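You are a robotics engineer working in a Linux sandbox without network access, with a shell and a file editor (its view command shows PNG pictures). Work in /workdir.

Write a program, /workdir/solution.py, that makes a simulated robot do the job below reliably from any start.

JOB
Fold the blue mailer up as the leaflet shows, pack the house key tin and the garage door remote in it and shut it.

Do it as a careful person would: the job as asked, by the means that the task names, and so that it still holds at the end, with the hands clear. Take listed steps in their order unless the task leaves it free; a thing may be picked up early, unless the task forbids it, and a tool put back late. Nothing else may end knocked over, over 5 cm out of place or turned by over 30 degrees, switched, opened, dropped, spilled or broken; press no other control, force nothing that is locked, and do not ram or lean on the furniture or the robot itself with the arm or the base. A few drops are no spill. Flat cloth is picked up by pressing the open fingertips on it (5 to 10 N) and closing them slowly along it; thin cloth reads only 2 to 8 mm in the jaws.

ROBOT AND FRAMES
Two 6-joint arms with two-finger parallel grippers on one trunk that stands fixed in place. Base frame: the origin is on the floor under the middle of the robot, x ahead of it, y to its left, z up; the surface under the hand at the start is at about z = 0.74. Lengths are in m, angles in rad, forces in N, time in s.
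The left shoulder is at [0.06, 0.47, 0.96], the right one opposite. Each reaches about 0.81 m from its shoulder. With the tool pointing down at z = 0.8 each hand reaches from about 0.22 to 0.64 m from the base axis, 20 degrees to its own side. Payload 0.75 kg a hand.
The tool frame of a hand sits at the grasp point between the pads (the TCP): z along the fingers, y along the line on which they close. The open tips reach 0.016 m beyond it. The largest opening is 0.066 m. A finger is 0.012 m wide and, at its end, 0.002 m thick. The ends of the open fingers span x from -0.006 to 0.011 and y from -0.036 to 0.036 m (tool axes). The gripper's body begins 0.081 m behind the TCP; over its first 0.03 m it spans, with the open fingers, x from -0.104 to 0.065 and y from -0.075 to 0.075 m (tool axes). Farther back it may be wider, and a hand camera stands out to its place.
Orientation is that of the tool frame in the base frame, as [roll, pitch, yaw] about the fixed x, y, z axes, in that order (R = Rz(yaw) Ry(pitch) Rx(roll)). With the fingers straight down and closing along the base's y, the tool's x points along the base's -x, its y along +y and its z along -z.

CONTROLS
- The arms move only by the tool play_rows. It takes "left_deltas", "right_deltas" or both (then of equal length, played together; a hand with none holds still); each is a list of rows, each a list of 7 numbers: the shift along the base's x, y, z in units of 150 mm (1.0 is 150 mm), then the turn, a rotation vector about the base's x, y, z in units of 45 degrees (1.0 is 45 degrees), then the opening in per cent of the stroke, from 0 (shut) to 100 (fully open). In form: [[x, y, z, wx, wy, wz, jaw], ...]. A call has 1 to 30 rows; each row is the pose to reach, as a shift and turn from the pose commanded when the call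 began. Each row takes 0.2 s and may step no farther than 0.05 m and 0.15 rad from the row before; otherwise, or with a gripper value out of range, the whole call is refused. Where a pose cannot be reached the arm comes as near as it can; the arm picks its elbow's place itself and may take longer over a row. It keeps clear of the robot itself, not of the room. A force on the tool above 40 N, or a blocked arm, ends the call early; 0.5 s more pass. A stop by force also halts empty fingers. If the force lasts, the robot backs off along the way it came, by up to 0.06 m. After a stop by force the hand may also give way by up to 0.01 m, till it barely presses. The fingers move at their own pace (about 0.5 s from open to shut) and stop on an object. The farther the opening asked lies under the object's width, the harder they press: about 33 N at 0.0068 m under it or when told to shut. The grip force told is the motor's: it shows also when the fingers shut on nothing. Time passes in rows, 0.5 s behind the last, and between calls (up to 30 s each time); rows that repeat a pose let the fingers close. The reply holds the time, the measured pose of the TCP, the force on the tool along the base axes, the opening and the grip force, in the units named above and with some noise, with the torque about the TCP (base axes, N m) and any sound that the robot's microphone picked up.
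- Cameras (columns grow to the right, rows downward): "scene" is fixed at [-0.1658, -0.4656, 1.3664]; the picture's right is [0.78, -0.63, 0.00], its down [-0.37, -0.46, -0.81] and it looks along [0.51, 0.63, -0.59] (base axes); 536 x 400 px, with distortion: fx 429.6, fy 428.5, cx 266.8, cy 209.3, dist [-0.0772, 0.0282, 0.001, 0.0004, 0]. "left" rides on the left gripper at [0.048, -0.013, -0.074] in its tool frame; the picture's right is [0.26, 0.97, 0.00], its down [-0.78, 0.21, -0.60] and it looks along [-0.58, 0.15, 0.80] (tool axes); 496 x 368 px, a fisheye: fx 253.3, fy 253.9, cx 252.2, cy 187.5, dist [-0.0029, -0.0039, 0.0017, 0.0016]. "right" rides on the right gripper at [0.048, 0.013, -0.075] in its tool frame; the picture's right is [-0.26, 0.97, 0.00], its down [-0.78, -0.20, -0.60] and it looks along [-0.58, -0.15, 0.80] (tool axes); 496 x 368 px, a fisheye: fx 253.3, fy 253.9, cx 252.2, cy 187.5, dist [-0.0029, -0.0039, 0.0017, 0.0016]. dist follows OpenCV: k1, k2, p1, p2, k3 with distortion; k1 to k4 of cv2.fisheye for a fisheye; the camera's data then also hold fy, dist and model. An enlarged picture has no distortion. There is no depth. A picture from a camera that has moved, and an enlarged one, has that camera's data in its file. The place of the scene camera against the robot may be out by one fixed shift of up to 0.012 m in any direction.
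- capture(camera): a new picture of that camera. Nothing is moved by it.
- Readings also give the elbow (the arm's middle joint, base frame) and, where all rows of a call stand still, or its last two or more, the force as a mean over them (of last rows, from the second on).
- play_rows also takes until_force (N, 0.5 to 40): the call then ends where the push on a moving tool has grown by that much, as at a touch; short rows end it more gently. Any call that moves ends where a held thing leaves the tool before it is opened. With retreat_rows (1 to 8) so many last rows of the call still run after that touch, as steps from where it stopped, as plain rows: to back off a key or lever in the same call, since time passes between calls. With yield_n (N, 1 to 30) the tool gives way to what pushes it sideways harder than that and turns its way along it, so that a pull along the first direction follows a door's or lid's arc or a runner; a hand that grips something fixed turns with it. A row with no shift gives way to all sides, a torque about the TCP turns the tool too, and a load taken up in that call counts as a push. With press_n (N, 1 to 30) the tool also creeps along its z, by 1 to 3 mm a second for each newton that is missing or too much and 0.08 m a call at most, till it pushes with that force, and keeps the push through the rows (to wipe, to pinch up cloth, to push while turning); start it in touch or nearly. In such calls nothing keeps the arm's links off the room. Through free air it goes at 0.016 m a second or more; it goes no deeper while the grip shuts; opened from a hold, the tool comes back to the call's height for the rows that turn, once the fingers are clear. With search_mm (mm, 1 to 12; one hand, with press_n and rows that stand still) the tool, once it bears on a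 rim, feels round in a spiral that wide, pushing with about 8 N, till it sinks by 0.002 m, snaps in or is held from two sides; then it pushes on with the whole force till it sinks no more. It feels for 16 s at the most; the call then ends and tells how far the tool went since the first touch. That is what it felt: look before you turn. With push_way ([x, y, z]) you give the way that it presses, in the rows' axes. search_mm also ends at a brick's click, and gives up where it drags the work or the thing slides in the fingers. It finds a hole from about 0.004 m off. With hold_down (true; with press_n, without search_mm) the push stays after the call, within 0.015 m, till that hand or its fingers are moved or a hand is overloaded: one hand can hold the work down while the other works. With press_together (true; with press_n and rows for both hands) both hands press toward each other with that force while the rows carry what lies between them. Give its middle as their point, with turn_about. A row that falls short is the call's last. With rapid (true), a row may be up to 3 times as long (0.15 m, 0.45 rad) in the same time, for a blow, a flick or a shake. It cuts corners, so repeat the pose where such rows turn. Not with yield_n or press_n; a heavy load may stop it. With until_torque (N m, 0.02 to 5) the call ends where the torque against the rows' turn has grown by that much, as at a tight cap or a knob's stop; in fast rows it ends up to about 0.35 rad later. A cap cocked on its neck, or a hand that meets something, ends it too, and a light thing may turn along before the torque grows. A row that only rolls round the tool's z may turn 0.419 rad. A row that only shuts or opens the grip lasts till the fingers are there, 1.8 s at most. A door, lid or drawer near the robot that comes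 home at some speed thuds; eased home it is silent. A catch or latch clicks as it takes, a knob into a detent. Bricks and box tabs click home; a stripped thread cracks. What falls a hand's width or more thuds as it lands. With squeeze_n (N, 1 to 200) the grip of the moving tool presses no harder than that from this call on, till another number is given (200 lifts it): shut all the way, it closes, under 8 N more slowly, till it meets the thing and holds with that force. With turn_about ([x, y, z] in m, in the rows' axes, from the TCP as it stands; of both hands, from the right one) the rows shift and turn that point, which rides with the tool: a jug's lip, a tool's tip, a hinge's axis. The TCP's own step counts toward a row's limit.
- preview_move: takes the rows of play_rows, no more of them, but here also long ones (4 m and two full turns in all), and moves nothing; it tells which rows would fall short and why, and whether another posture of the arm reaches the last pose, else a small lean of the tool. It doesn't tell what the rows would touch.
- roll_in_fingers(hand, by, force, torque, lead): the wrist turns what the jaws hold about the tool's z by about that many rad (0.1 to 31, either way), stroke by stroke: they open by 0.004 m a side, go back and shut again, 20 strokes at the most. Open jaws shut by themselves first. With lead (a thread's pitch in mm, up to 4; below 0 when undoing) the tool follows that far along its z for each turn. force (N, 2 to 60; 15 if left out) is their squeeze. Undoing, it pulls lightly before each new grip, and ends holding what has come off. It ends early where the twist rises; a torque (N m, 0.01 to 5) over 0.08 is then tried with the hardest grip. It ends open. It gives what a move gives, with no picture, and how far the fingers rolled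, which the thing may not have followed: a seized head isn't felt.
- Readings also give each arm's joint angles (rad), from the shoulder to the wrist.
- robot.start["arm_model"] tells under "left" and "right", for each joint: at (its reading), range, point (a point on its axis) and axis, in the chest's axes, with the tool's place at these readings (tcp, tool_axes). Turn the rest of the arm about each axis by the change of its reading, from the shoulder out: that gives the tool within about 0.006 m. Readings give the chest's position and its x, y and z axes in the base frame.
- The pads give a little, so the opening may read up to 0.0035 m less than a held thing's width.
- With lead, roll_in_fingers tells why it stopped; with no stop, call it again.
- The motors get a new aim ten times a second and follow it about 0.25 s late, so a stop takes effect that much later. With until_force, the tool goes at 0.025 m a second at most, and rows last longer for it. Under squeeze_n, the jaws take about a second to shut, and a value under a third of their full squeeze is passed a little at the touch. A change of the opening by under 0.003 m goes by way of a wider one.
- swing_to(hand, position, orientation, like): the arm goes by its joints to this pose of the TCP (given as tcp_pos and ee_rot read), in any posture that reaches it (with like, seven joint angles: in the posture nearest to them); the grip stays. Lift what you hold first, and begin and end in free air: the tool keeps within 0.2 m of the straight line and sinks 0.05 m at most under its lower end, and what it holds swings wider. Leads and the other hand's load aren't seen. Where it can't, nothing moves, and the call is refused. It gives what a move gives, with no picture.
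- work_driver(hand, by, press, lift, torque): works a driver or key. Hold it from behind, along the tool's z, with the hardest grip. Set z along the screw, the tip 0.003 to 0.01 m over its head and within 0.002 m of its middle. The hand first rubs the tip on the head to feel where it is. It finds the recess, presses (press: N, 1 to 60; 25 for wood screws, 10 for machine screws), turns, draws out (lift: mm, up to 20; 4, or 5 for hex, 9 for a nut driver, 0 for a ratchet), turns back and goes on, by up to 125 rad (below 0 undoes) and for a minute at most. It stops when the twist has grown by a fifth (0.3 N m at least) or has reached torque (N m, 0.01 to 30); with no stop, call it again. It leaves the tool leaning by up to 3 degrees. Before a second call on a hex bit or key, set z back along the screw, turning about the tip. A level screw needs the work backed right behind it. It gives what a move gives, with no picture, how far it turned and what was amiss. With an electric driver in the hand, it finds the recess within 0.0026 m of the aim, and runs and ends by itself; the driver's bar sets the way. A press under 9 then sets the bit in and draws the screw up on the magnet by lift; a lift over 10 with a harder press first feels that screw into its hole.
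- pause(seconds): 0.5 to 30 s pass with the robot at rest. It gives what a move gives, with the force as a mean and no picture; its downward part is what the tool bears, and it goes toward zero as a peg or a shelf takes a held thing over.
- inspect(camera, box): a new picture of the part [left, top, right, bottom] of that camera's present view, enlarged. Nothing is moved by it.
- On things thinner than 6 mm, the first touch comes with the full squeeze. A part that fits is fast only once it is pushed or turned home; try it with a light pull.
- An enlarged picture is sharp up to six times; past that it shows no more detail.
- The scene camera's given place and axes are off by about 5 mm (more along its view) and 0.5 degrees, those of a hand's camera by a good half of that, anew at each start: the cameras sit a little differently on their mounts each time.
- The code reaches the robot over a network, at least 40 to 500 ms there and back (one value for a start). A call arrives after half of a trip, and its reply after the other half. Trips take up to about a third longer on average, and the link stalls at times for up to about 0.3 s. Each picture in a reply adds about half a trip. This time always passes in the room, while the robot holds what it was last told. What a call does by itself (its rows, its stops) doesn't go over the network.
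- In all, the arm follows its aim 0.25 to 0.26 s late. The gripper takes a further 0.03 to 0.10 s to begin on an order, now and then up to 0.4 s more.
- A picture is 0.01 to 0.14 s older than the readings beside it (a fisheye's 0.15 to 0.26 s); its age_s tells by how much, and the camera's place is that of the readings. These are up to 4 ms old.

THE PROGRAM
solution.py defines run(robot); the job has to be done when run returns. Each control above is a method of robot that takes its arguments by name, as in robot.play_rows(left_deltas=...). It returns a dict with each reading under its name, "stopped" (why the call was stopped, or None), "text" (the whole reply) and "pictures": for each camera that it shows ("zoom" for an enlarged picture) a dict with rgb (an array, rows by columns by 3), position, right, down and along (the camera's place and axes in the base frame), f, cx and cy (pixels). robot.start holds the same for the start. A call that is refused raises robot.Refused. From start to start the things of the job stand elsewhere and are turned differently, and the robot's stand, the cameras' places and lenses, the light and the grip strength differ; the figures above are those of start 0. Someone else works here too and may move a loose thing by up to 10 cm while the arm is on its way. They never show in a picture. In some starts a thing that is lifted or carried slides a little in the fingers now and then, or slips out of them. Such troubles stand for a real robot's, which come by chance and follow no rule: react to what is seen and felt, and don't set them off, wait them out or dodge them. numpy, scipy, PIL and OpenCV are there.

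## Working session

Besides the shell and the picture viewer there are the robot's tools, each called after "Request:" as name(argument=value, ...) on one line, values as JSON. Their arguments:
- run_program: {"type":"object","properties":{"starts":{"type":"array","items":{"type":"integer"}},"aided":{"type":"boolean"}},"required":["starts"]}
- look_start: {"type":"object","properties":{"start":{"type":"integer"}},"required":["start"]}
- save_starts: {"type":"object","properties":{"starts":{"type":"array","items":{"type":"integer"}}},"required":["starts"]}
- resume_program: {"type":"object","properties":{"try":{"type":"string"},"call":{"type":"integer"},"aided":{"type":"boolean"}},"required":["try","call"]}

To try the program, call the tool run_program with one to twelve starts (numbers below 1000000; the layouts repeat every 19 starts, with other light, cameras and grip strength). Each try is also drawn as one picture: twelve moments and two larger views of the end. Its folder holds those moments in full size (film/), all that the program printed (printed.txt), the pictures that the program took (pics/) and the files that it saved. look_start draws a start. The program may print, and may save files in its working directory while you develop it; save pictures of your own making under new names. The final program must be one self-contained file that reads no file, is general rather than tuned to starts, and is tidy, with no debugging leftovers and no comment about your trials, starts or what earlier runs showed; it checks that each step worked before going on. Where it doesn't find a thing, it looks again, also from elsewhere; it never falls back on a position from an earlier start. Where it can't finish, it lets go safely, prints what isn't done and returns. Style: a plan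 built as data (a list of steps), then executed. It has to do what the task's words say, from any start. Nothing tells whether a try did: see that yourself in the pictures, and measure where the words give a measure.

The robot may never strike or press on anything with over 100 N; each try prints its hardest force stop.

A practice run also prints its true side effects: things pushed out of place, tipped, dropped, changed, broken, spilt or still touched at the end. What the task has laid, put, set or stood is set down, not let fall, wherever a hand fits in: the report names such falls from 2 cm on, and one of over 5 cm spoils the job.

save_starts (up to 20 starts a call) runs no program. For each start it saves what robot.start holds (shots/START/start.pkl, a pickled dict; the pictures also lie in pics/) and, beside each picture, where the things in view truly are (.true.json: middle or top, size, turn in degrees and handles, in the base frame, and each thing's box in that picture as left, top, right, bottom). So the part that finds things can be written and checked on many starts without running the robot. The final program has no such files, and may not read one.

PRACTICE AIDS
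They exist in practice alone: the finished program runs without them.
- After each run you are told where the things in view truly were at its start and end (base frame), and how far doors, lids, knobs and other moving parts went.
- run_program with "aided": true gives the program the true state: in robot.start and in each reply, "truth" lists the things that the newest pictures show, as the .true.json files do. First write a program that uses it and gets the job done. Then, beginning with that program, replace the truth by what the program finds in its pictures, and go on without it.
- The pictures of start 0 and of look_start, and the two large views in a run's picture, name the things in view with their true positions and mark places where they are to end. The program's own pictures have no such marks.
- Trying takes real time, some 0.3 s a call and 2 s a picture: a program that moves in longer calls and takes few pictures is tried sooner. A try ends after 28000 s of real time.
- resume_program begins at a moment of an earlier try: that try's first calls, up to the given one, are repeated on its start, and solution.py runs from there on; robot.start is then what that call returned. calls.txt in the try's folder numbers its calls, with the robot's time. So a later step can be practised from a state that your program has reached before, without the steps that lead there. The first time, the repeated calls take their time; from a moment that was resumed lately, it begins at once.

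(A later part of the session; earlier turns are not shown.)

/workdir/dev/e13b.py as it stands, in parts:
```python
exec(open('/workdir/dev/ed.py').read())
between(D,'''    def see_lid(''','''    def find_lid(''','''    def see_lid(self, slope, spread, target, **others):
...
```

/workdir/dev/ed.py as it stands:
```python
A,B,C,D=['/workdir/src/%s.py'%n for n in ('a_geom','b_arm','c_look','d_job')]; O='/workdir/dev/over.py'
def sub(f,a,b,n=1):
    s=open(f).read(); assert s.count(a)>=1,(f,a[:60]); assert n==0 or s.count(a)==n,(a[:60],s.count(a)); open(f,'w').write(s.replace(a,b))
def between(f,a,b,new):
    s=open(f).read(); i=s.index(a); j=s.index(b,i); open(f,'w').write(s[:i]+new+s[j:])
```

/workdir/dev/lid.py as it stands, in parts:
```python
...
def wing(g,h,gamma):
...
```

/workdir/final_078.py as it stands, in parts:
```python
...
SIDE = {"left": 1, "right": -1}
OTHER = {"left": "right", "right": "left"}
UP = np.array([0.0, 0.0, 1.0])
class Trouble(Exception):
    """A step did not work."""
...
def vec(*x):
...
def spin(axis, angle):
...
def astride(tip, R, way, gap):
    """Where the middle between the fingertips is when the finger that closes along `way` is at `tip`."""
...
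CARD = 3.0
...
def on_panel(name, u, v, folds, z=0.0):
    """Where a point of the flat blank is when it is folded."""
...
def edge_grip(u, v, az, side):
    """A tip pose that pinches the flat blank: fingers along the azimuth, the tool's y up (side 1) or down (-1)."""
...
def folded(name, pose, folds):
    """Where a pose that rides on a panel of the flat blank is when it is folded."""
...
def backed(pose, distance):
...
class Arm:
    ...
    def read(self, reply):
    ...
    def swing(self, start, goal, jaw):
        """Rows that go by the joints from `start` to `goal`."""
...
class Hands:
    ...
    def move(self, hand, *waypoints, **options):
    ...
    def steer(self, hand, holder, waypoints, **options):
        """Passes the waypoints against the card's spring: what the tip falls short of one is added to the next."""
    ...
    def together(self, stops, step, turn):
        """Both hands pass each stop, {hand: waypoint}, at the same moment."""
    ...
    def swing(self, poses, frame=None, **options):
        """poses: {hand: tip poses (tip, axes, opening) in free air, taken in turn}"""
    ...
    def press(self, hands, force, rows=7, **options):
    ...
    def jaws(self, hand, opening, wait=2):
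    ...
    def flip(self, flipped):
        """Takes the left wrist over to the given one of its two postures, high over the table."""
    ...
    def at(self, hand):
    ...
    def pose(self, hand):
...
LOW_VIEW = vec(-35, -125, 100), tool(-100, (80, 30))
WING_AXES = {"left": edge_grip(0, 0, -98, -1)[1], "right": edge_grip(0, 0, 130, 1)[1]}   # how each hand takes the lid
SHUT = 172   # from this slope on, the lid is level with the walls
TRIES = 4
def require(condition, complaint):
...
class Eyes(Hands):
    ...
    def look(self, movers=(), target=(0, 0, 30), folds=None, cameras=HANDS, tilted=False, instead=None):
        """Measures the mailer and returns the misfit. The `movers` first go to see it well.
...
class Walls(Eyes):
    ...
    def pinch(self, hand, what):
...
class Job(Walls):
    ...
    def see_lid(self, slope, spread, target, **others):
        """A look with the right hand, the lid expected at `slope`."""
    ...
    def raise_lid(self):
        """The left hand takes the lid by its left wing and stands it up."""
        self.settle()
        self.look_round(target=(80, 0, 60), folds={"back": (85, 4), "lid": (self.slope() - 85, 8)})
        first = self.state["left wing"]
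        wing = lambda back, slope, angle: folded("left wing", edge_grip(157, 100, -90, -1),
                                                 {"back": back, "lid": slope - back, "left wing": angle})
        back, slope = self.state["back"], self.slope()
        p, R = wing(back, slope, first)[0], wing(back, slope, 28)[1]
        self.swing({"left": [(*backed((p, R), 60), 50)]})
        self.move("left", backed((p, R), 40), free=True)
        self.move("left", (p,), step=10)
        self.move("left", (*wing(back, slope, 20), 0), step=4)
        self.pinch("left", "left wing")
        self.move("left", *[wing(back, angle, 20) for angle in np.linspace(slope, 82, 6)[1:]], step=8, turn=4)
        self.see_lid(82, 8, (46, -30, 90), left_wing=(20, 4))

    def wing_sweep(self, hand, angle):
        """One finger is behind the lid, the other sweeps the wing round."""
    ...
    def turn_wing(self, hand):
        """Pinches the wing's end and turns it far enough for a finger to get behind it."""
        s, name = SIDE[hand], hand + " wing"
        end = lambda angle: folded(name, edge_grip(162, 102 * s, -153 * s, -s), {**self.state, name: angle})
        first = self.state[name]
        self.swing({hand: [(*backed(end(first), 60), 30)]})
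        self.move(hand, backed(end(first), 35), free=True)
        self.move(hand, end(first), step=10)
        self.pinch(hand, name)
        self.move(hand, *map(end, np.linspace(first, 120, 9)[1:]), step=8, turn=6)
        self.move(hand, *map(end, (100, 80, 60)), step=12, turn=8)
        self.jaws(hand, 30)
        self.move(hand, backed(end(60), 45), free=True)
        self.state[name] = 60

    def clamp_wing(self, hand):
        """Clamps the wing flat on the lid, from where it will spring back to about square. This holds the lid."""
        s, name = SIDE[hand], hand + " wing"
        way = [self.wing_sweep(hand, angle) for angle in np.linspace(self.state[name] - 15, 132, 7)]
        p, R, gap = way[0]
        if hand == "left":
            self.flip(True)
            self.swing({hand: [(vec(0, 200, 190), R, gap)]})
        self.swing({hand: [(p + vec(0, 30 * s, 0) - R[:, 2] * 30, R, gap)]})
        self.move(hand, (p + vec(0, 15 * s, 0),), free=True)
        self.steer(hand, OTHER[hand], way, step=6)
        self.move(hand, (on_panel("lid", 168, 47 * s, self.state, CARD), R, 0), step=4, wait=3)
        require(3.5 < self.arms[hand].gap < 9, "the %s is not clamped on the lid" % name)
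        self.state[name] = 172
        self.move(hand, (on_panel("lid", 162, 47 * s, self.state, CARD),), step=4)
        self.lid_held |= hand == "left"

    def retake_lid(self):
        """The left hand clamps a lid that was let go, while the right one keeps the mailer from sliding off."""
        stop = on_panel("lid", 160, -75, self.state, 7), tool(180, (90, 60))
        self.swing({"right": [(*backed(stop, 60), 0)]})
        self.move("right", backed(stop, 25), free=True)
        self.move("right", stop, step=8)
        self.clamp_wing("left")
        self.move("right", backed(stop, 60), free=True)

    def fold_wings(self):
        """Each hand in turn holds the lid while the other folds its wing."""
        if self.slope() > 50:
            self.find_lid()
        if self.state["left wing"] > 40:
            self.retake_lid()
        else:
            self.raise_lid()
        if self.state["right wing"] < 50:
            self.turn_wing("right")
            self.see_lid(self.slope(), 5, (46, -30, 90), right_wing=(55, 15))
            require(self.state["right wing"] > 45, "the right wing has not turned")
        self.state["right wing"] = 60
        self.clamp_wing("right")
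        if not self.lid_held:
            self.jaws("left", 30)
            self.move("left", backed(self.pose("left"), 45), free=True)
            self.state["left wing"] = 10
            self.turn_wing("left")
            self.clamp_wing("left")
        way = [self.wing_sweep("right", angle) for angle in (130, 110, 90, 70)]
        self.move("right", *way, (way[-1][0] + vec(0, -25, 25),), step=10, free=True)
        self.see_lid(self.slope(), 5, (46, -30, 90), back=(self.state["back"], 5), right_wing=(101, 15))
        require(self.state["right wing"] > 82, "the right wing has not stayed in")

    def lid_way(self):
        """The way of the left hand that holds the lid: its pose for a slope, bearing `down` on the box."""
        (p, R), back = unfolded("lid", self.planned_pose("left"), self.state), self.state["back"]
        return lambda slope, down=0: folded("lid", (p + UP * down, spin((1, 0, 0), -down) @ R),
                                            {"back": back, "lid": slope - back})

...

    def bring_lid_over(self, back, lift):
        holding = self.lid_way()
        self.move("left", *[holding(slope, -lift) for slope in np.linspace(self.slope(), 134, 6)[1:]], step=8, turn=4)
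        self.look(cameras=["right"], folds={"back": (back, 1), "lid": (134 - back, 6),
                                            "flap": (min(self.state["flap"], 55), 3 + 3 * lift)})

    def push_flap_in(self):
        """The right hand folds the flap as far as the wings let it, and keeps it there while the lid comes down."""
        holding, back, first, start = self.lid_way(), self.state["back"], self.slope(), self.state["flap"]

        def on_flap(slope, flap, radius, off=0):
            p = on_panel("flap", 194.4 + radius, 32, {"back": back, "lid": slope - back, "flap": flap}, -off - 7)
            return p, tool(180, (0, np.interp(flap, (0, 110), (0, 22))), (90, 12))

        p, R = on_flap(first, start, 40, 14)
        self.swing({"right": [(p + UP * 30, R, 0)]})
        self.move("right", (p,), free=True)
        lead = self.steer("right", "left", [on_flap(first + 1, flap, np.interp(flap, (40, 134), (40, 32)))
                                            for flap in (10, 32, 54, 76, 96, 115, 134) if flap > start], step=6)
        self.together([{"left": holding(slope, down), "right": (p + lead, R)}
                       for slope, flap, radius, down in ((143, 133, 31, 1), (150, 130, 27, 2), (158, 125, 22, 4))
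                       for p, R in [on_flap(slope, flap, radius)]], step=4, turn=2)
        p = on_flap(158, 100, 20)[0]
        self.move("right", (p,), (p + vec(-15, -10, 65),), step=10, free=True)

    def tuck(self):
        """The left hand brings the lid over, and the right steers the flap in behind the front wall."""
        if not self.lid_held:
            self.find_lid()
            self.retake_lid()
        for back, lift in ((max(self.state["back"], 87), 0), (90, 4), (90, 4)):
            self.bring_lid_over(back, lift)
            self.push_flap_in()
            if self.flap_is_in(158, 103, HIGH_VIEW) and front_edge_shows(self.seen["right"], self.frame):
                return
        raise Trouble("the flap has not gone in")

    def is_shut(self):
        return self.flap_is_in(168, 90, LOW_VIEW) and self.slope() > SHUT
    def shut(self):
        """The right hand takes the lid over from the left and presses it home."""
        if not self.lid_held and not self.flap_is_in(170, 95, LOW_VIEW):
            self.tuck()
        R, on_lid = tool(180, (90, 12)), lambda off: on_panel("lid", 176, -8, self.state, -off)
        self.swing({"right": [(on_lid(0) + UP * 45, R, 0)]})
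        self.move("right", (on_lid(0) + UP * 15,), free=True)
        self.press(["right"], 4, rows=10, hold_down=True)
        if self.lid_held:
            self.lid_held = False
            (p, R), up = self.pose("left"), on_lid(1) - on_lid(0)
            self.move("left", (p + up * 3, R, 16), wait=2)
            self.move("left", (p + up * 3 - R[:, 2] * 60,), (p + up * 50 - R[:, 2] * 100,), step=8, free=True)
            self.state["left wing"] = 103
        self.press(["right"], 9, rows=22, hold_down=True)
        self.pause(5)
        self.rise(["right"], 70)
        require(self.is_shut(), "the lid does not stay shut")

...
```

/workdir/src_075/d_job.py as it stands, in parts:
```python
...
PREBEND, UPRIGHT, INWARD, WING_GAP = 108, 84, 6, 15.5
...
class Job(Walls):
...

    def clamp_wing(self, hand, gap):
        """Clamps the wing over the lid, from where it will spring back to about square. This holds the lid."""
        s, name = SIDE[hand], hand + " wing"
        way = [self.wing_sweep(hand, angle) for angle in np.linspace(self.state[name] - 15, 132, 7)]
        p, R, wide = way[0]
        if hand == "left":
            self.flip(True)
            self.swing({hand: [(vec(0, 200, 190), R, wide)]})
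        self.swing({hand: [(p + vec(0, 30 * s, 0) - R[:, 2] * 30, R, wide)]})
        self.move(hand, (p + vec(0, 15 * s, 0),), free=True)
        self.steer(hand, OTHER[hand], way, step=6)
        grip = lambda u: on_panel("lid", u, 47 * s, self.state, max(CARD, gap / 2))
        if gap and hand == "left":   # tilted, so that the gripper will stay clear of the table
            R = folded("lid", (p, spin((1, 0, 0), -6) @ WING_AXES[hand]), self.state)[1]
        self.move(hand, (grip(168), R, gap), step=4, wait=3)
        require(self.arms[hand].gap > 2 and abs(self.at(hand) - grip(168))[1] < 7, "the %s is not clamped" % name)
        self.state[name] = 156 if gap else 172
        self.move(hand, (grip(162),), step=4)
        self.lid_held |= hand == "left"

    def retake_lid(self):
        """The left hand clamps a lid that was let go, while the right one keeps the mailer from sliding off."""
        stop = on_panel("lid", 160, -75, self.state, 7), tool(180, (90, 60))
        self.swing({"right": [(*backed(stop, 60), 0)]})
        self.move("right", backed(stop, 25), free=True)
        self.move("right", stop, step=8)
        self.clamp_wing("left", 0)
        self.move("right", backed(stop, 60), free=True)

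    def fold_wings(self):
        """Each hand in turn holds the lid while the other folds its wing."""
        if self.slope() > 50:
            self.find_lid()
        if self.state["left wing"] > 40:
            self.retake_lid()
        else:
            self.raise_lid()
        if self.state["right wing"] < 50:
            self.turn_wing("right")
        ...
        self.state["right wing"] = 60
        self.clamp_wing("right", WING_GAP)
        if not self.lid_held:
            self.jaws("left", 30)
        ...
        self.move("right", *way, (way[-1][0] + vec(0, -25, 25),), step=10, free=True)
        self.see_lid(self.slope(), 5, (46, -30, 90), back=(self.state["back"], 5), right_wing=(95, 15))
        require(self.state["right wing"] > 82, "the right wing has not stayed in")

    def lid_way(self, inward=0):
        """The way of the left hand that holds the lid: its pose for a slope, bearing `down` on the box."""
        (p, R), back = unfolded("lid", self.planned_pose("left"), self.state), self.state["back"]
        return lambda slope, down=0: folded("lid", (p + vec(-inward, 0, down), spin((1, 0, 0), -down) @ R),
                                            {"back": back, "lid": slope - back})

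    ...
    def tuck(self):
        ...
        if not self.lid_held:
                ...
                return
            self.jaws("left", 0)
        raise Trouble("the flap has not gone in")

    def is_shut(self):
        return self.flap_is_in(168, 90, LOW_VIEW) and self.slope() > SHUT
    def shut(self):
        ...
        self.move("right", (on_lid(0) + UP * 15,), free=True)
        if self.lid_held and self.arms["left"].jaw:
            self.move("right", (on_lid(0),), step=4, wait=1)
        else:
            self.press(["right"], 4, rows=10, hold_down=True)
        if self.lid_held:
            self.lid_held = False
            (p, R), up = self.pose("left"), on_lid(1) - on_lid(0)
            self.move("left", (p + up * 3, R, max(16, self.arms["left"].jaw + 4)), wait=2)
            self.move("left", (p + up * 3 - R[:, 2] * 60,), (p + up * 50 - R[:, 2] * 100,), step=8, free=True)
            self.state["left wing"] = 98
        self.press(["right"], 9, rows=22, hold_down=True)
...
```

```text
truly, at the start (base frame, m): blue mailer middle [0.414, 0.057, 0.742], turned -152.0 degrees; house key tin middle [0.474, 0.298, 0.748], turned 161.0 degrees; blue mailer inside top [0.416, 0.053, 0.743], turned -152.0 degrees; garage door remote middle [0.366, -0.28, 0.748], turned -38.0 degrees; blue mailer right back ear middle [0.36, -0.055, 0.742], turned to -0.0 degrees (shut 90.0, open 0.0); blue mailer right lid wing middle [0.402, -0.119, 0.742], turned to -0.0 degrees (shut 90.0, open 0.0); blue mailer right wall top middle [0.286, -0.011, 0.742], turned to -0.0 degrees (shut 90.0, open 0.0); blue mailer right outer wall middle [0.315, 0.004, 0.742], turned to -0.1 degrees (shut 90.0, open 0.0); blue mailer right inner wall middle [0.258, -0.026, 0.742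], turned to -0.0 degrees (shut 90.0, open 0.0); blue mailer left front ear middle [0.468, 0.169, 0.742], turned to -0.0 degrees (shut 90.0, open 0.0); blue mailer back wall middle [0.449, -0.01, 0.742], turned to -0.1 degrees (shut 90.0, open 0.0); blue mailer lid middle [0.484, -0.075, 0.742], turned to -0.0 degrees (shut 90.0, open 0.0); blue mailer front wall middle [0.379, 0.123, 0.742], turned to -0.0 degrees (shut 90.0, open 0.0); blue mailer right front ear middle [0.291, 0.075, 0.742], turned to -0.0 degrees (shut 90.0, open 0.0); blue mailer tuck flap middle [0.517, -0.137, 0.742], turned to 0.0 degrees (shut 90.0, open 0.0); blue mailer left outer wall middle [0.514, 0.109, 0.742], turned to -0.0 degrees (shut 90.0, open 0.0)
truly, at the end (base frame, m): blue mailer middle [0.399, 0.013, 0.741], turned -95.0 degrees; house key tin middle [0.394, 0.007, 0.751], turned 86.0 degrees; blue mailer inside top [0.403, 0.012, 0.743], turned -95.0 degrees; garage door remote middle [0.394, 0.002, 0.767], turned 86.0 degrees; blue mailer right wall top middle [0.391, -0.067, 0.8], turned to 89.3 degrees (shut 90.0, open 0.0); blue mailer right front ear middle [0.365, -0.064, 0.769], turned to 89.4 degrees (shut 90.0, open 0.0); blue mailer right outer wall middle [0.391, -0.07, 0.771], turned to 89.5 degrees (shut 90.0, open 0.0); blue mailer right inner wall middle [0.392, -0.063, 0.771], turned to 90.0 degrees (shut 90.0, open 0.0); blue mailer left wall top middle [0.407, 0.093, 0.8], turned to 89.4 degrees (shut 90.0, open 0.0); blue mailer right lid wing middle [0.394, -0.054, 0.777], turned to 103.2 degrees (shut 90.0, open 0.0); blue mailer right back ear middle [0.417, -0.07, 0.768], turned to 89.4 degrees (shut 90.0, open 0.0); blue mailer left outer wall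 middle [0.407, 0.096, 0.771], turned to 89.5 degrees (shut 90.0, open 0.0); blue mailer left inner wall middle [0.406, 0.089, 0.771], turned to 89.9 degrees (shut 90.0, open 0.0); blue mailer left lid wing middle [0.407, 0.079, 0.777], turned to 103.3 degrees (shut 90.0, open 0.0); blue mailer left front ear middle [0.38, 0.095, 0.769], turned to 89.4 degrees (shut 90.0, open 0.0); blue mailer lid middle [0.399, 0.013, 0.797], turned to 91.6 degrees (shut 90.0, open 0.0)
truly, parts that move: blue mailer right back ear turns from 90 (shut) to 0 (open) degrees: -0 at the start, -62.2 to 172 on the way, 89.4 at the end; blue mailer right lid wing turns from 90 (shut) to 0 (open) degrees: -0 at the start, -0.7 to 172 on the way, 103.2 at the end; blue mailer right wall top turns from 90 (shut) to 0 (open) degrees: -0 at the start, -0 to 95.2 on the way, 89.3 at the end; blue mailer right outer wall turns from 90 (shut) to 0 (open) degrees: -0.1 at the start, -0.1 to 90.6 on the way, 89.5 at the end; blue mailer right inner wall turns from 90 (shut) to 0 (open) degrees: -0 at the start, -0 to 112.9 on the way, 90 at the end; blue mailer left front ear turns from 90 (shut) to 0 (open) degrees: -0 at the start, -93.8 to 147 on the way, 89.4 at the end; blue mailer back wall turns from 90 (shut) to 0 (open) degrees: -0.1 at the start, -0.1 to 158.3 on the way, 91.3 at the end; blue mailer lid turns from 90 (shut) to 0 (open) degrees: -0 at the start, -108.7 to 96.6 on the way, 91.6 at the end

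start 97: the program ran to its end; ended at 967 s after 455 calls; force stops 0; side effects: none; picture: runs/078_start97/film.png
truly, at the start (base frame, m): blue mailer middle [0.394, 0.107, 0.741], turned -54.0 degrees; house key tin middle [0.391, 0.442, 0.748], turned -40.0 degrees; blue mailer inside top [0.397, 0.109, 0.743], turned -54.0 degrees; garage door remote middle [0.477, -0.296, 0.748], turned 120.0 degrees; blue mailer right front ear middle [0.392, -0.017, 0.741], turned to -0.0 degrees (shut 90.0, open 0.0); blue mailer front wall middle [0.333, 0.063, 0.741], turned to 0.0 degrees (shut 90.0, open 0.0); blue mailer right outer wall middle [0.46, 0.016, 0.741], turned to -0.0 degrees (shut 90.0, open 0.0); blue mailer right wall top middle [0.479, -0.01, 0.741], turned to -0.0 degrees (shut 90.0, open 0.0); blue mailer right inner wall middle [0.497, -0.036, 0.741], turned to -0.0 degrees (shut 90.0, open 0.0); blue mailer left back ear middle [0.395, 0.231, 0.741], turned to 0.0 degrees (shut 90.0, open 0.0); blue mailer left lid wing middle [0.46, 0.27, 0.741], turned to 0.0 degrees (shut 90.0, open 0.0); blue mailer left inner wall middle [0.29, 0.25, 0.741], turned to -0.0 degrees (shut 90.0, open 0.0); blue mailer left wall top middle [0.309, 0.224, 0.741], turned to -0.0 degrees (shut 90.0, open 0.0); blue mailer left outer wall middle [0.328, 0.198, 0.741], turned to -0.0 degrees (shut 90.0, open 0.0); blue mailer right back ear middle [0.512, 0.069, 0.741], turned to 0.0 degrees (shut 90.0, open 0.0); blue mailer left front ear middle [0.275, 0.144, 0.741], turned to -0.0 degrees (shut 90.0, open 0.0)
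truly, at the end (base frame, m): blue mailer middle [0.402, 0.019, 0.741], turned -97.0 degrees; house key tin middle [0.399, 0.017, 0.751], turned -95.0 degrees; blue mailer inside top [0.406, 0.019, 0.743], turned -97.0 degrees; garage door remote middle [0.395, 0.013, 0.767], turned -97.0 degrees; blue mailer right wall top middle [0.393, -0.06, 0.799], turned to 92.1 degrees (shut 90.0, open 0.0); blue mailer right front ear middle [0.366, -0.057, 0.769], turned to 89.4 degrees (shut 90.0, open 0.0); blue mailer right outer wall middle [0.393, -0.064, 0.771], turned to 89.5 degrees (shut 90.0, open 0.0); blue mailer right inner wall middle [0.393, -0.057, 0.771], turned to 87.2 degrees (shut 90.0, open 0.0); blue mailer right lid wing middle [0.396, -0.048, 0.777], turned to 103.2 degrees (shut 90.0, open 0.0); blue mailer left wall top middle [0.411, 0.099, 0.799], turned to 92.0 degrees (shut 90.0, open 0.0); blue mailer right back ear middle [0.419, -0.063, 0.768], turned to 89.4 degrees (shut 90.0, open 0.0); blue mailer left outer wall middle [0.412, 0.102, 0.771], turned to 89.5 degrees (shut 90.0, open 0.0); blue mailer left inner wall middle [0.411, 0.095, 0.771], turned to 87.3 degrees (shut 90.0, open 0.0); blue mailer left front ear middle [0.385, 0.102, 0.769], turned to 89.4 degrees (shut 90.0, open 0.0); blue mailer left lid wing middle [0.412, 0.086, 0.777], turned to 103.2 degrees (shut 90.0, open 0.0); blue mailer lid middle [0.403, 0.019, 0.797], turned to 91.6 degrees (shut 90.0, open 0.0)
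truly, parts that move: blue mailer right front ear turns from 90 (shut) to 0 (open) degrees: -0 at the start, -89.7 to 150.5 on the way, 89.4 at the end; blue mailer front wall turns from 90 (shut) to 0 (open) degrees: 0 at the start, -1.2 to 151 on the way, 89.1 at the end; blue mailer right outer wall turns from 90 (shut) to 0 (open) degrees: -0 at the start, -2 to 90.6 on the way, 89.5 at the end; blue mailer right wall top turns from 90 (shut) to 0 (open) degrees: -0 at the start, -0 to 94.2 on the way, 92.1 at the end; blue mailer right inner wall turns from 90 (shut) to 0 (open) degrees: -0 at the start, -0 to 108.8 on the way, 87.2 at the end; blue mailer left back ear turns from 90 (shut) to 0 (open) degrees: 0 at the start, -60.7 to 172 on the way, 89.4 at the end; blue mailer left lid wing turns from 90 (shut) to 0 (open) degrees: 0 at the start, 0 to 172 on the way, 103.2 at the end; blue mailer left inner wall turns from 90 (shut) to 0 (open) degrees: -0 at the start, -0 to 110.9 on the way, 87.3 at the end

start 98: the program ran to its end; ended at 899 s after 458 calls; force stops 0; side effects: none; picture: runs/078_start98/film.png
truly, at the start (base frame, m): blue mailer middle [0.362, 0.052, 0.741], turned -116.0 degrees; house key tin middle [0.369, 0.321, 0.748], turned -155.0 degrees; blue mailer inside top [0.366, 0.05, 0.743], turned -116.0 degrees; garage door remote middle [0.376, -0.263, 0.748], turned 91.0 degrees; blue mailer left inner wall middle [0.44, 0.21, 0.741], turned to -0.0 degrees (shut 90.0, open 0.0); blue mailer left wall top middle [0.426, 0.182, 0.741], turned to -0.0 degrees (shut 90.0, open 0.0); blue mailer left front ear middle [0.34, 0.174, 0.741], turned to -0.0 degrees (shut 90.0, open 0.0); blue mailer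 left outer wall middle [0.412, 0.153, 0.741], turned to -0.0 degrees (shut 90.0, open 0.0); blue mailer left back ear middle [0.473, 0.109, 0.741], turned to 0.0 degrees (shut 90.0, open 0.0); blue mailer right wall top middle [0.298, -0.078, 0.741], turned to -0.0 degrees (shut 90.0, open 0.0); blue mailer right inner wall middle [0.284, -0.106, 0.741], turned to -0.0 degrees (shut 90.0, open 0.0); blue mailer right outer wall middle [0.313, -0.049, 0.741], turned to -0.0 degrees (shut 90.0, open 0.0); blue mailer front wall middle [0.295, 0.085, 0.741], turned to 0.0 degrees (shut 90.0, open 0.0); blue mailer right front ear middle [0.252, -0.005, 0.741], turned to -0.0 degrees (shut 90.0, open 0.0); blue mailer right back ear middle [0.384, -0.071, 0.741], turned to 0.0 degrees (shut 90.0, open 0.0); blue mailer back wall middle [0.43, 0.018, 0.741], turned to -0.0 degrees (shut 90.0, open 0.0)
truly, at the end (base frame, m): blue mailer middle [0.386, 0.017, 0.741], turned -94.0 degrees; house key tin middle [0.385, 0.009, 0.751], turned 87.0 degrees; blue mailer inside top [0.39, 0.017, 0.743], turned -94.0 degrees; garage door remote middle [0.381, 0.006, 0.767], turned 86.0 degrees; blue mailer right wall top middle [0.381, -0.063, 0.8], turned to 88.9 degrees (shut 90.0, open 0.0); blue mailer right front ear middle [0.354, -0.061, 0.769], turned to 89.4 degrees (shut 90.0, open 0.0); blue mailer left wall top middle [0.391, 0.097, 0.8], turned to 89.1 degrees (shut 90.0, open 0.0); blue mailer right outer wall middle [0.38, -0.066, 0.771], turned to 89.5 degrees (shut 90.0, open 0.0); blue mailer right inner wall middle [0.381, -0.059, 0.771], turned to 90.4 degrees (shut 90.0, open 0.0); blue mailer right lid wing middle [0.384, -0.05, 0.777], turned to 103.2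 degrees (shut 90.0, open 0.0); blue mailer right back ear middle [0.407, -0.065, 0.769], turned to 89.4 degrees (shut 90.0, open 0.0); blue mailer left outer wall middle [0.391, 0.1, 0.771], turned to 89.5 degrees (shut 90.0, open 0.0); blue mailer left inner wall middle [0.39, 0.093, 0.771], turned to 90.2 degrees (shut 90.0, open 0.0); blue mailer left lid wing middle [0.392, 0.084, 0.777], turned to 103.3 degrees (shut 90.0, open 0.0); blue mailer left front ear middle [0.364, 0.099, 0.769], turned to 89.4 degrees (shut 90.0, open 0.0); blue mailer lid middle [0.387, 0.017, 0.797], turned to 92.4 degrees (shut 90.0, open 0.0)
truly, parts that move: blue mailer left inner wall turns from 90 (shut) to 0 (open) degrees: -0 at the start, -0 to 110.8 on the way, 90.2 at the end; blue mailer left wall top turns from 90 (shut) to 0 (open) degrees: -0 at the start, -0 to 91.2 on the way, 89.1 at the end; blue mailer left front ear turns from 90 (shut) to 0 (open) degrees: -0 at the start, -87.5 to 150.2 on the way, 89.4 at the end; blue mailer left outer wall turns from 90 (shut) to 0 (open) degrees: -0 at the start, -2.1 to 90.6 on the way, 89.5 at the end; blue mailer left back ear turns from 90 (shut) to 0 (open) degrees: 0 at the start, -48.7 to 172 on the way, 89.4 at the end; blue mailer right wall top turns from 90 (shut) to 0 (open) degrees: -0 at the start, -0 to 90.1 on the way, 88.9 at the end; blue mailer right inner wall turns from 90 (shut) to 0 (open) degrees: -0 at the start, -0 to 110.8 on the way, 90.4 at the end; blue mailer right outer wall turns from 90 (shut) to 0 (open) degrees: -0 at the start, -0.1 to 90.6 on the way, 89.5 at the end

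start 99: the program ran to its end; ended at 931 s after 467 calls; force stops 0; side effects: none; picture: runs/078_start99/film.png
truly, at the start (base frame, m): blue mailer middle [0.388, -0.001, 0.742], turned -45.0 degrees; house key tin middle [0.447, 0.299, 0.748], turned 156.0 degrees; blue mailer inside top [0.391, 0.002, 0.743], turned -45.0 degrees; garage door remote middle [0.399, -0.26, 0.748], turned -177.0 degrees; blue mailer left lid wing middle [0.429, 0.17, 0.742], turned to -0.0 degrees (shut 90.0, open 0.0); blue mailer front wall middle [0.335, -0.054, 0.742], turned to -0.0 degrees (shut 90.0, open 0.0); blue mailer right front ear middle [0.406, -0.124, 0.742], turned to -0.0 degrees (shut 90.0, open 0.0); blue mailer left back ear middle [0.371, 0.122, 0.742], turned to 0.0 degrees (shut 90.0, open 0.0); blue mailer right outer wall middle [0.467, -0.081, 0.742], turned to -0.0 degrees (shut 90.0, open 0.0); blue mailer tuck flap middle [0.545, 0.154, 0.742], turned to 0.0 degrees (shut 90.0, open 0.0); blue mailer lid middle [0.495, 0.104, 0.742], turned to -0.0 degrees (shut 90.0, open 0.0); blue mailer left front ear middle [0.265, 0.018, 0.742], turned to -0.0 degrees (shut 90.0, open 0.0); blue mailer right wall top middle [0.49, -0.104, 0.742], turned to -0.0 degrees (shut 90.0, open 0.0); blue mailer right inner wall middle [0.512, -0.126, 0.742], turned to -0.0 degrees (shut 90.0, open 0.0); blue mailer back wall middle [0.442, 0.052, 0.742], turned to -0.0 degrees (shut 90.0, open 0.0); blue mailer left wall top middle [0.287, 0.102, 0.742], turned to -0.0 degrees (shut 90.0, open 0.0)
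truly, at the end (base frame, m): blue mailer middle [0.389, 0.011, 0.741], turned -100.0 degrees; house key tin middle [0.382, 0.006, 0.751], turned 80.0 degrees; blue mailer inside top [0.393, 0.01, 0.743], turned -100.0 degrees; garage door remote middle [0.381, 0.001, 0.767], turned -102.0 degrees; blue mailer right wall top middle [0.374, -0.068, 0.8], turned to 89.5 degrees (shut 90.0, open 0.0); blue mailer right front ear middle [0.348, -0.063, 0.769], turned to 89.4 degrees (shut 90.0, open 0.0); blue mailer right outer wall middle [0.374, -0.071, 0.771], turned to 89.5 degrees (shut 90.0, open 0.0); blue mailer right inner wall middle [0.375, -0.064, 0.771], turned to 89.8 degrees (shut 90.0, open 0.0); blue mailer right lid wing middle [0.378, -0.056, 0.777], turned to 103.2 degrees (shut 90.0, open 0.0); blue mailer left wall top middle [0.404, 0.09, 0.8], turned to 89.6 degrees (shut 90.0, open 0.0); blue mailer right back ear middle [0.4, -0.073, 0.768], turned to 89.4 degrees (shut 90.0, open 0.0); blue mailer left outer wall middle [0.404, 0.093, 0.771], turned to 89.5 degrees (shut 90.0, open 0.0); blue mailer left inner wall middle [0.403, 0.086, 0.771], turned to 89.7 degrees (shut 90.0, open 0.0); blue mailer left front ear middle [0.377, 0.094, 0.769], turned to 89.4 degrees (shut 90.0, open 0.0); blue mailer left lid wing middle [0.403, 0.077, 0.777], turned to 103.3 degrees (shut 90.0, open 0.0); blue mailer lid middle [0.389, 0.011, 0.797], turned to 91.6 degrees (shut 90.0, open 0.0)
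truly, parts that move: blue mailer left lid wing turns from 90 (shut) to 0 (open) degrees: -0 at the start, -0 to 172 on the way, 103.3 at the end; blue mailer front wall turns from 90 (shut) to 0 (open) degrees: -0 at the start, -1.8 to 149.3 on the way, 89.1 at the end; blue mailer right front ear turns from 90 (shut) to 0 (open) degrees: -0 at the start, -36.7 to 149.9 on the way, 89.4 at the end; blue mailer left back ear turns from 90 (shut) to 0 (open) degrees: 0 at the start, -60 to 172 on the way, 89.4 at the end; blue mailer right outer wall turns from 90 (shut) to 0 (open) degrees: -0 at the start, -0 to 90.6 on the way, 89.5 at the end; blue mailer tuck flap turns from 90 (shut) to 0 (open) degrees: 0 at the start, 0 to 115.8 on the way, 87.9 at the end; blue mailer lid turns from 90 (shut) to 0 (open) degrees: -0 at the start, -109.1 to 94.6 on the way, 91.6 at the end; blue mailer left front ear turns from 90 (shut) to 0 (open) degrees: -0 at the start, -92.5 to 152.7 on the way, 89.4 at the end
```

```bash
cd /workdir; cat runs/078_start*/printed.txt | wc -c; ls runs/078_start88 runs/078_start88/film | head -30; python3 - <<'E'
from PIL import Image
im=Image.open('/workdir/runs/078_start88/film.png'); print(im.size)
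E
```

```text
0
runs/078_start88:
calls.txt
film
film.png
pics
printed.txt
solution.py

runs/078_start88/film:
00_0s.png
01_33s.png
02_76s.png
03_104s.png
04_132s.png
05_168s.png
06_266s.png
07_331s.png
08_411s.png
09_513s.png
10_709s.png
11_809s.png
(1280, 1000)
```

View /workdir/runs/078_start92/film.png

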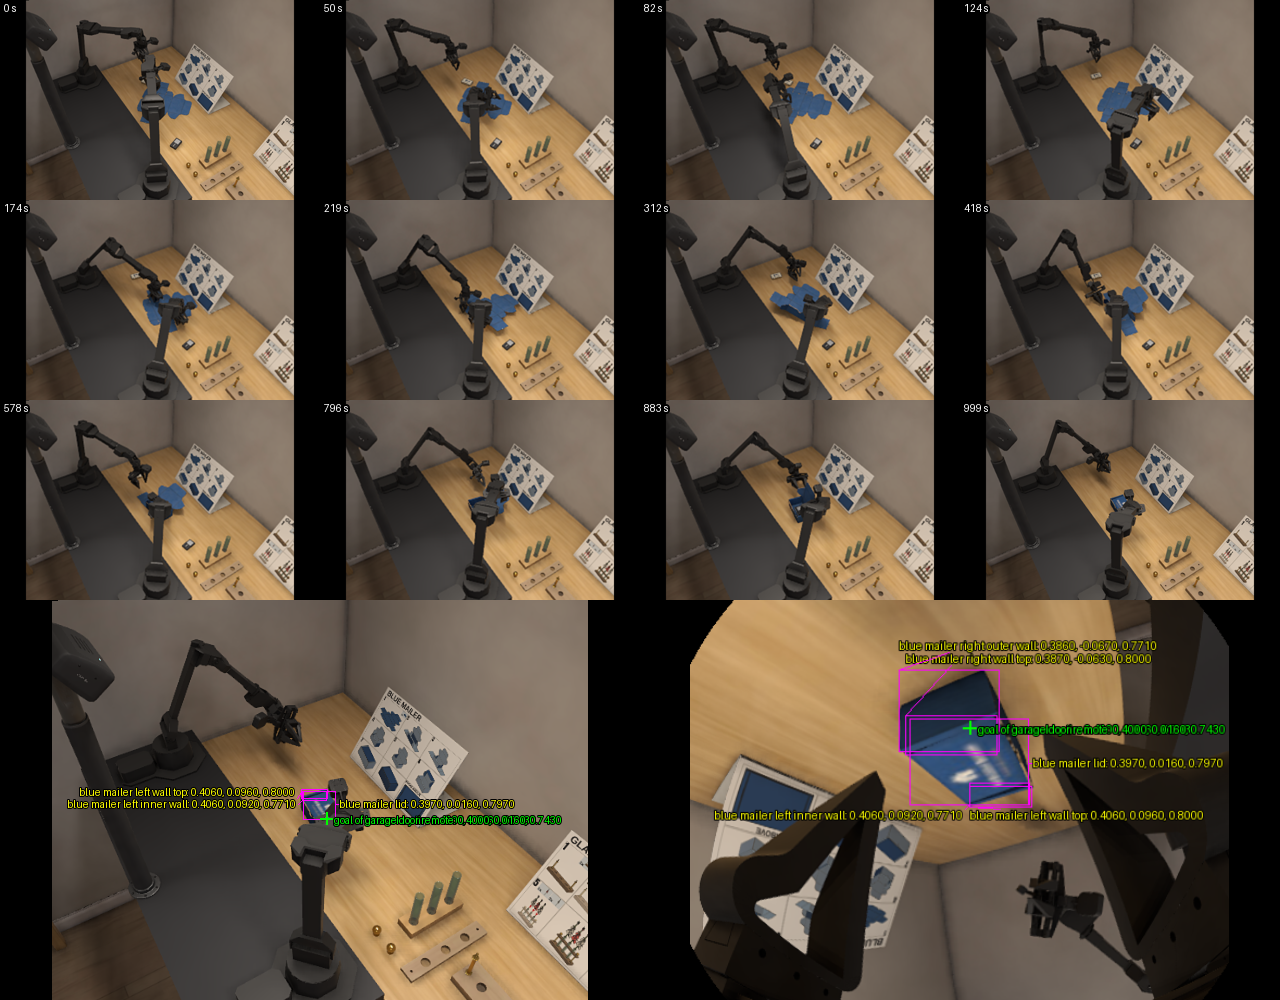

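```bash
cd /workdir; python3 - <<'E'
import glob,cv2,numpy as np
T=[]
for d in sorted(glob.glob('runs/078_start*')):
    f=sorted(glob.glob(d+'/pics/*right*.png'))[-1]; im=cv2.imread(f); im=im[20:260,110:410].copy()
    cv2.putText(im,d[-2:],(4,18),0,0.6,(0,255,255),2); T.append(im)
cv2.imwrite('pics/m0.png',np.vstack([np.hstack(T[i:i+4]) for i in (0,4,8)]))
E
```

```text
(no output)
```

View /workdir/pics/m0.png

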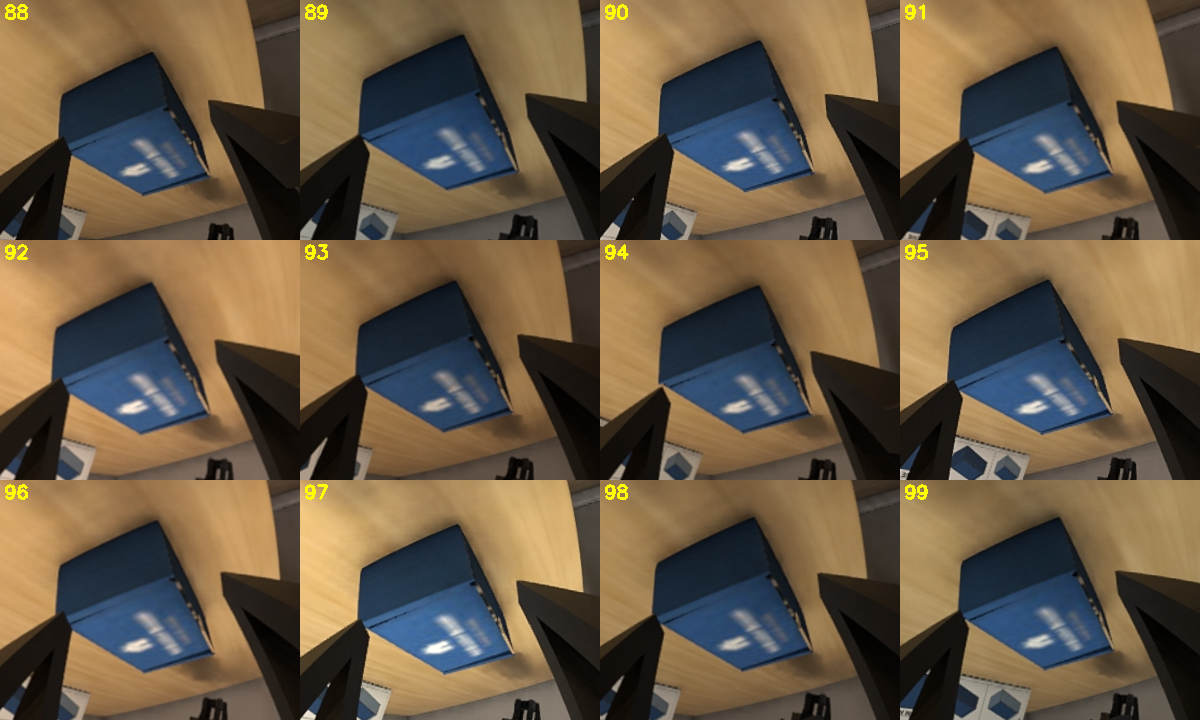

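```bash
cd /workdir; cat > dev/cw.py <<'E'
import sys,json,glob,re
for d in sorted(glob.glob('/workdir/runs/%s'%sys.argv[1]))[:int(sys.argv[2])]:
    L=[json.loads(l) for l in open(d+'/log.txt')]; T={}
    for l in open(d+'/dev.txt'):
        m=re.match(r'#(\d+) TRUE (\w+) (.*)',l)
        if m: T[int(m[1])-1]=' '.join(x for x in m[3].split() if x[:2] in('LW','RW'))
    print(d[-10:]); last=None
    for e in L:
        if e['by']=='clamp_wing':
            for h in ('left','right'):
                a=e[h]
                if abs(a['at'][1])<66 and a['gap']<26 and (last is None or a['at']!=last[h]['at'] and abs(a['gap']-last[h]['gap'])>1): print(' ',e['n'],h[0],'v %.1f lag %.0f gap %.1f grip %s'%(a['at'][1],a['lag'][1],a['gap'],a['grip']),T.get(e['n'],''))
        last=e
E
python3 dev/cw.py '075_start[4678][4301]' 5; python3 dev/cw.py '077_start[47][45]' 3
```

```text
75_start44
  515 r v -47.1 lag -0 gap 15.7 grip 1.2 LW=3 RW=155
  551 l v 48.4 lag 1 gap 18.7 grip 0.5 LW=148
  553 l v 49.4 lag 2 gap 16.7 grip 1.6 
  555 l v 46.8 lag -0 gap 14.2 grip 1.5 LW=156
75_start63
  410 r v -47.8 lag -1 gap 15.4 grip 0.6 RW=154
  446 l v 50.4 lag 3 gap 17.7 grip 2.7 LW=152
  448 l v 50.6 lag 4 gap 15.3 grip 0.9 
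75_start70
  468 r v -44.9 lag 2 gap 15.6 grip 0.8 RW=156
  504 l v 50.1 lag 3 gap 14.7 grip 2.7 LW=149
75_start74
  455 r v -48.6 lag -2 gap 15.3 grip 1.5 RW=154
  491 l v 46.7 lag -0 gap 15.6 grip 1.2 LW=154
75_start81
  425 r v -48.0 lag -1 gap 16.0 grip 0.4 RW=154
  427 r v -47.2 lag -0 gap 14.6 grip 1.4 
  461 l v 48.6 lag 2 gap 14.6 grip 1.7 LW=156
77_start44
  470 r v -46.7 lag 0 gap 6.2 grip 3.3 
  494 l v 47.1 lag 0 gap 5.7 grip 20.7 
77_start74
  441 r v -48.9 lag -2 gap 6.1 grip 4.0 
  465 l v 46.0 lag -1 gap 5.2 grip 25.0 
77_start75
  459 r v -47.4 lag -0 gap 6.1 grip 5.1 
  483 l v 45.5 lag -2 gap 6.3 grip 7.4 
```

```bash
cd /workdir
python3 - <<'E'
exec(open('/workdir/dev/ed.py').read())
sub(D,'SHUT = 172','''PREBEND, UPRIGHT, INWARD, WING_GAP, FLAP_GAP, TURN_AZ, GUIDE, FLAP_V = 108, 84, 6, 15.5, 13.5, 132, 114, 25
SHUT = 172''')
sub(D,'130, 1)[1]}','125, 1)[1]}')
sub(D,'''        self.move("left", *[wing(back, angle, 20) for angle in np.linspace(slope, 82, 6)[1:]], step=8, turn=4)
        self.see_lid(82, 8, (46, -30, 90), left_wing=(20, 4))
''','''        ease = lambda angle: np.interp(angle, (30, 116), (20, -14))   # keeps the wrist within its range
        self.move("left", *[wing(back, angle, ease(angle)) for angle in (*np.linspace(slope, PREBEND, 8)[1:], UPRIGHT)],
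                  step=8, turn=4)
        p, R = wing(back, UPRIGHT, 0)
        self.move("left", (p, R, 14), wait=1)
        self.move("left", (p + R[:, 2] * 48,), step=10)
        self.pinch("left", "lid")
        self.see_lid(UPRIGHT, 8, (46, -30, 90), left_wing=(0, 4))

    def fold_flap(self):
        """One finger sweeps the flap round while the other gets behind the lid, and the two close on it."""
        R = edge_grip(0, 0, 180, FLAP_SIDE)[1]

        def sweep(angle, off=4):
            p = on_panel("flap", 194.4 + np.interp(angle, (0, 90), (40, 36)), FLAP_V, {"flap": angle}, -off)
            jaw = np.interp(angle, (10, 60), (0, p[2] + np.interp(angle, (90, 120), (10, 5))))
            return *folded("lid", (astride(p, R, -UP, jaw), R), self.state), jaw

        p, axes, _ = sweep(self.state["flap"], 16)
        self.swing({"right": [(*backed((p, axes), 45), 0)]})
        self.move("right", (p,), free=True)
        self.steer("right", "left", map(sweep, (25, 50, 75, 95, 115, 135)), step=6)
        self.move("right", (on_panel("lid", 169, FLAP_V, self.state, FLAP_GAP / 2), None, FLAP_GAP), step=4, wait=3)
        way = [sweep(angle) for angle in (135, 115, 95, 75)]
        self.move("right", *way, backed(way[-1], 30), step=10, free=True)
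        self.see_lid(self.slope(), 5, (46, -30, 90), flap=(95, 15))
        require(self.state["flap"] > 80, "the flap has not stayed folded")
''')
sub(D,'SHUT = 172','FLAP_SIDE = 1\nSHUT = 172')
sub(D,'edge_grip(162, 102 * s, -153 * s, -s)','edge_grip(162, 102 * s, -TURN_AZ * s, -s)')
sub(D,'np.linspace(first, 120, 9)[1:]','np.linspace(first, TURN_TO, 9)[1:]')
sub(D,'FLAP_SIDE = 1\n','FLAP_SIDE, TURN_TO = 1, 110\n')
between(D,'    def clamp_wing(self, hand):','    def retake_lid','''    def clamp_wing(self, hand, gap):
        """Clamps the wing over the lid, from where it will spring back to about square. This holds the lid."""
        s, name = SIDE[hand], hand + " wing"
        way = [self.wing_sweep(hand, angle) for angle in np.linspace(self.state[name] - 15, 132, 7)]
        p, R, wide = way[0]
        if hand == "left":
            self.flip(True)
            self.swing({hand: [(vec(0, 200, 190), R, wide)]})
        self.swing({hand: [(p + vec(0, 30 * s, 0) - R[:, 2] * 30, R, wide)]})
        self.move(hand, (p + vec(0, 15 * s, 0),), free=True)
        self.steer(hand, OTHER[hand], way, step=6)
        grip = lambda u: on_panel("lid", u, 47 * s, self.state, max(CARD, gap / 2))
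        if gap and hand == "left":   # tilted, so that the gripper will stay clear of the table
            R = folded("lid", (p, spin((1, 0, 0), -6) @ WING_AXES[hand]), self.state)[1]
        self.move(hand, (grip(165), R, gap), step=4, wait=3)
        require(self.arms[hand].gap > 3.5 and abs(self.at(hand) - grip(165))[1] < 7, "the %s is not clamped" % name)
        self.state[name] = 156 if gap else 172
        self.move(hand, (grip(162),), step=4)
        self.lid_held |= hand == "left"

''')
sub(D,'''        self.clamp_wing("left")
        self.move("right", backed''','''        self.clamp_wing("left", 0)
        self.move("right", backed''')
sub(D,'''            self.raise_lid()
''','''            self.raise_lid()
            self.fold_flap()
''')
sub(D,'self.clamp_wing("right")','self.clamp_wing("right", WING_GAP)')
sub(D,'''            self.move("left", backed(self.pose("left"), 45), free=True)
            self.state["left wing"] = 10
            self.turn_wing("left")
            self.clamp_wing("left")''','''            self.move("left", backed(self.pose("left"), 93), free=True)
            self.turn_wing("left")
            self.clamp_wing("left", WING_GAP)''')
sub(D,'right_wing=(101, 15)','right_wing=(95, 15)')
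sub(D,'def lid_way(self):','def lid_way(self, inward=0):')
sub(D,'(p + UP * down, spin','(p + vec(-inward, 0, down), spin')
between(D,'    def bring_lid_over','    def push_flap_in','''    def bring_lid_over(self, back, lift):
        holding = self.lid_way(INWARD * (self.arms["left"].jaw > 0))
        self.move("left", *[holding(slope, -lift) for slope in np.linspace(self.slope(), 134, 6)], step=8, turn=4)
        self.look(cameras=["right"], folds={"back": (back, 1), "lid": (134 - back, 6),
                                            "flap": (min(self.state["flap"], 95), 6)})

''')
sub(D,'''        lead = self.steer("right", "left", [on_flap(first + 1, flap, np.interp(flap, (40, 134), (40, 32)))
                                            for flap in (10, 32, 54, 76, 96, 115, 134) if flap > start], step=6)
        self.together([{"left": holding(slope, down), "right": (p + lead, R)}
                       for slope, flap, radius, down in ((143, 133, 31, 1), (150, 130, 27, 2), (158, 125, 22, 4))
                       for p, R in [on_flap(slope, flap, radius)]], step=4, turn=2)
''','''        most, firm = (GUIDE, 0) if self.arms["left"].jaw else (134, 1)
        lead = self.steer("right", "left", [on_flap(first + 1, flap, np.interp(flap, (40, 134), (40, 32)))
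                                            for flap in (10, 32, 54, 76, 96, most - 15, most) if flap > start], step=6)
        for slope, flap, radius, down in ((143, most - 1, 31, 1), (150, most - 4, 27, 2), (158, most - 9, 22, 4)):
            p, R = on_flap(slope, flap, radius)
            self.together([{"left": holding(slope, down * firm), "right": (p + lead, R)}], step=4, turn=2)
''')
sub(D,'''frame):
                return
        raise Trouble("the flap has not gone in")''','''frame):
                return
            self.jaws("left", 0)
        raise Trouble("the flap has not gone in")''')
sub(D,'''        self.press(["right"], 4, rows=10, hold_down=True)
''','''        if self.lid_held and self.arms["left"].jaw:
            self.move("right", (on_lid(0),), step=4, wait=1)
        else:
            self.press(["right"], 4, rows=10, hold_down=True)
''')
sub(D,'(p + up * 3, R, 16)','(p + up * 3, R, max(16, self.arms["left"].jaw + 4))')
sub(D,'self.state["left wing"] = 103','self.state["left wing"] = 98')
E
for o in "FLAP_SIDE=1" "FLAP_SIDE=-1"; do ./mk "$o"; timeout 280 python3 dev/dry.py 255 2>&1 | sed -n '/== 13/,$p' | cut -c1-170 | head -24; done; rm -f dev.txt; grep "^== 13" runs/077_start{74,44}/dev.txt
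```

```text
== 13 fold_wings
!! Trouble('the right hand cannot reach [465.  19. 231.] (joints [ 49.  62.   6.   5. 115. -30.])') [('fold_wings', 1385), ('fold_flap', 1316), ('swing', 406)]
Could not fold the wings in: the right hand cannot reach [465.  19. 231.] (joints [ 49.  62.   6.   5. 115. -30.])
== 13 fold_wings
!! Trouble('the right hand cannot reach [465.  19. 231.] (joints [ 49.  62.   6.   5. 115. -30.])') [('fold_wings', 1385), ('fold_flap', 1316), ('swing', 406)]
Could not fold the wings in: the right hand cannot reach [465.  19. 231.] (joints [ 49.  62.   6.   5. 115. -30.])
== 13 fold_wings
!! Trouble('the right hand cannot reach [465.  19. 231.] (joints [ 49.  62.   6.   5. 115. -30.])') [('fold_wings', 1385), ('fold_flap', 1316), ('swing', 406)]
Could not fold the wings in: the right hand cannot reach [465.  19. 231.] (joints [ 49.  62.   6.   5. 115. -30.])
== 13 fold_wings
!! Trouble('the right hand cannot reach [465.  19. 231.] (joints [ 49.  62.   6.   5. 115. -30.])') [('fold_wings', 1385), ('fold_flap', 1316), ('swing', 406)]
Could not fold the wings in: the right hand cannot reach [465.  19. 231.] (joints [ 49.  62.   6.   5. 115. -30.])
Not done: fold the wings in; tuck the flap in; shut the lid; square the front wall
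time 695 s, 330 calls
== 13 fold_wings
!! Trouble('the right hand cannot reach [465.  19. 231.] (joints [ 49.  62.   7.   5. 115. 150.])') [('fold_wings', 1385), ('fold_flap', 1316), ('swing', 406)]
Could not fold the wings in: the right hand cannot reach [465.  19. 231.] (joints [ 49.  62.   7.   5. 115. 150.])
== 13 fold_wings
!! Trouble('the right hand cannot reach [465.  19. 231.] (joints [ 49.  62.   7.   5. 115. 150.])') [('fold_wings', 1385), ('fold_flap', 1316), ('swing', 406)]
Could not fold the wings in: the right hand cannot reach [465.  19. 231.] (joints [ 49.  62.   7.   5. 115. 150.])
== 13 fold_wings
!! Trouble('the right hand cannot reach [465.  19. 231.] (joints [ 49.  62.   7.   5. 115. 150.])') [('fold_wings', 1385), ('fold_flap', 1316), ('swing', 406)]
Could not fold the wings in: the right hand cannot reach [465.  19. 231.] (joints [ 49.  62.   7.   5. 115. 150.])
== 13 fold_wings
!! Trouble('the right hand cannot reach [465.  19. 231.] (joints [ 49.  62.   7.   5. 115. 150.])') [('fold_wings', 1385), ('fold_flap', 1316), ('swing', 406)]
Could not fold the wings in: the right hand cannot reach [465.  19. 231.] (joints [ 49.  62.   7.   5. 115. 150.])
Not done: fold the wings in; tuck the flap in; shut the lid; square the front wall
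time 695 s, 330 calls
runs/077_start74/dev.txt:== 13 fold_wings #403 t622
runs/077_start44/dev.txt:== 13 fold_wings #432 t763
```

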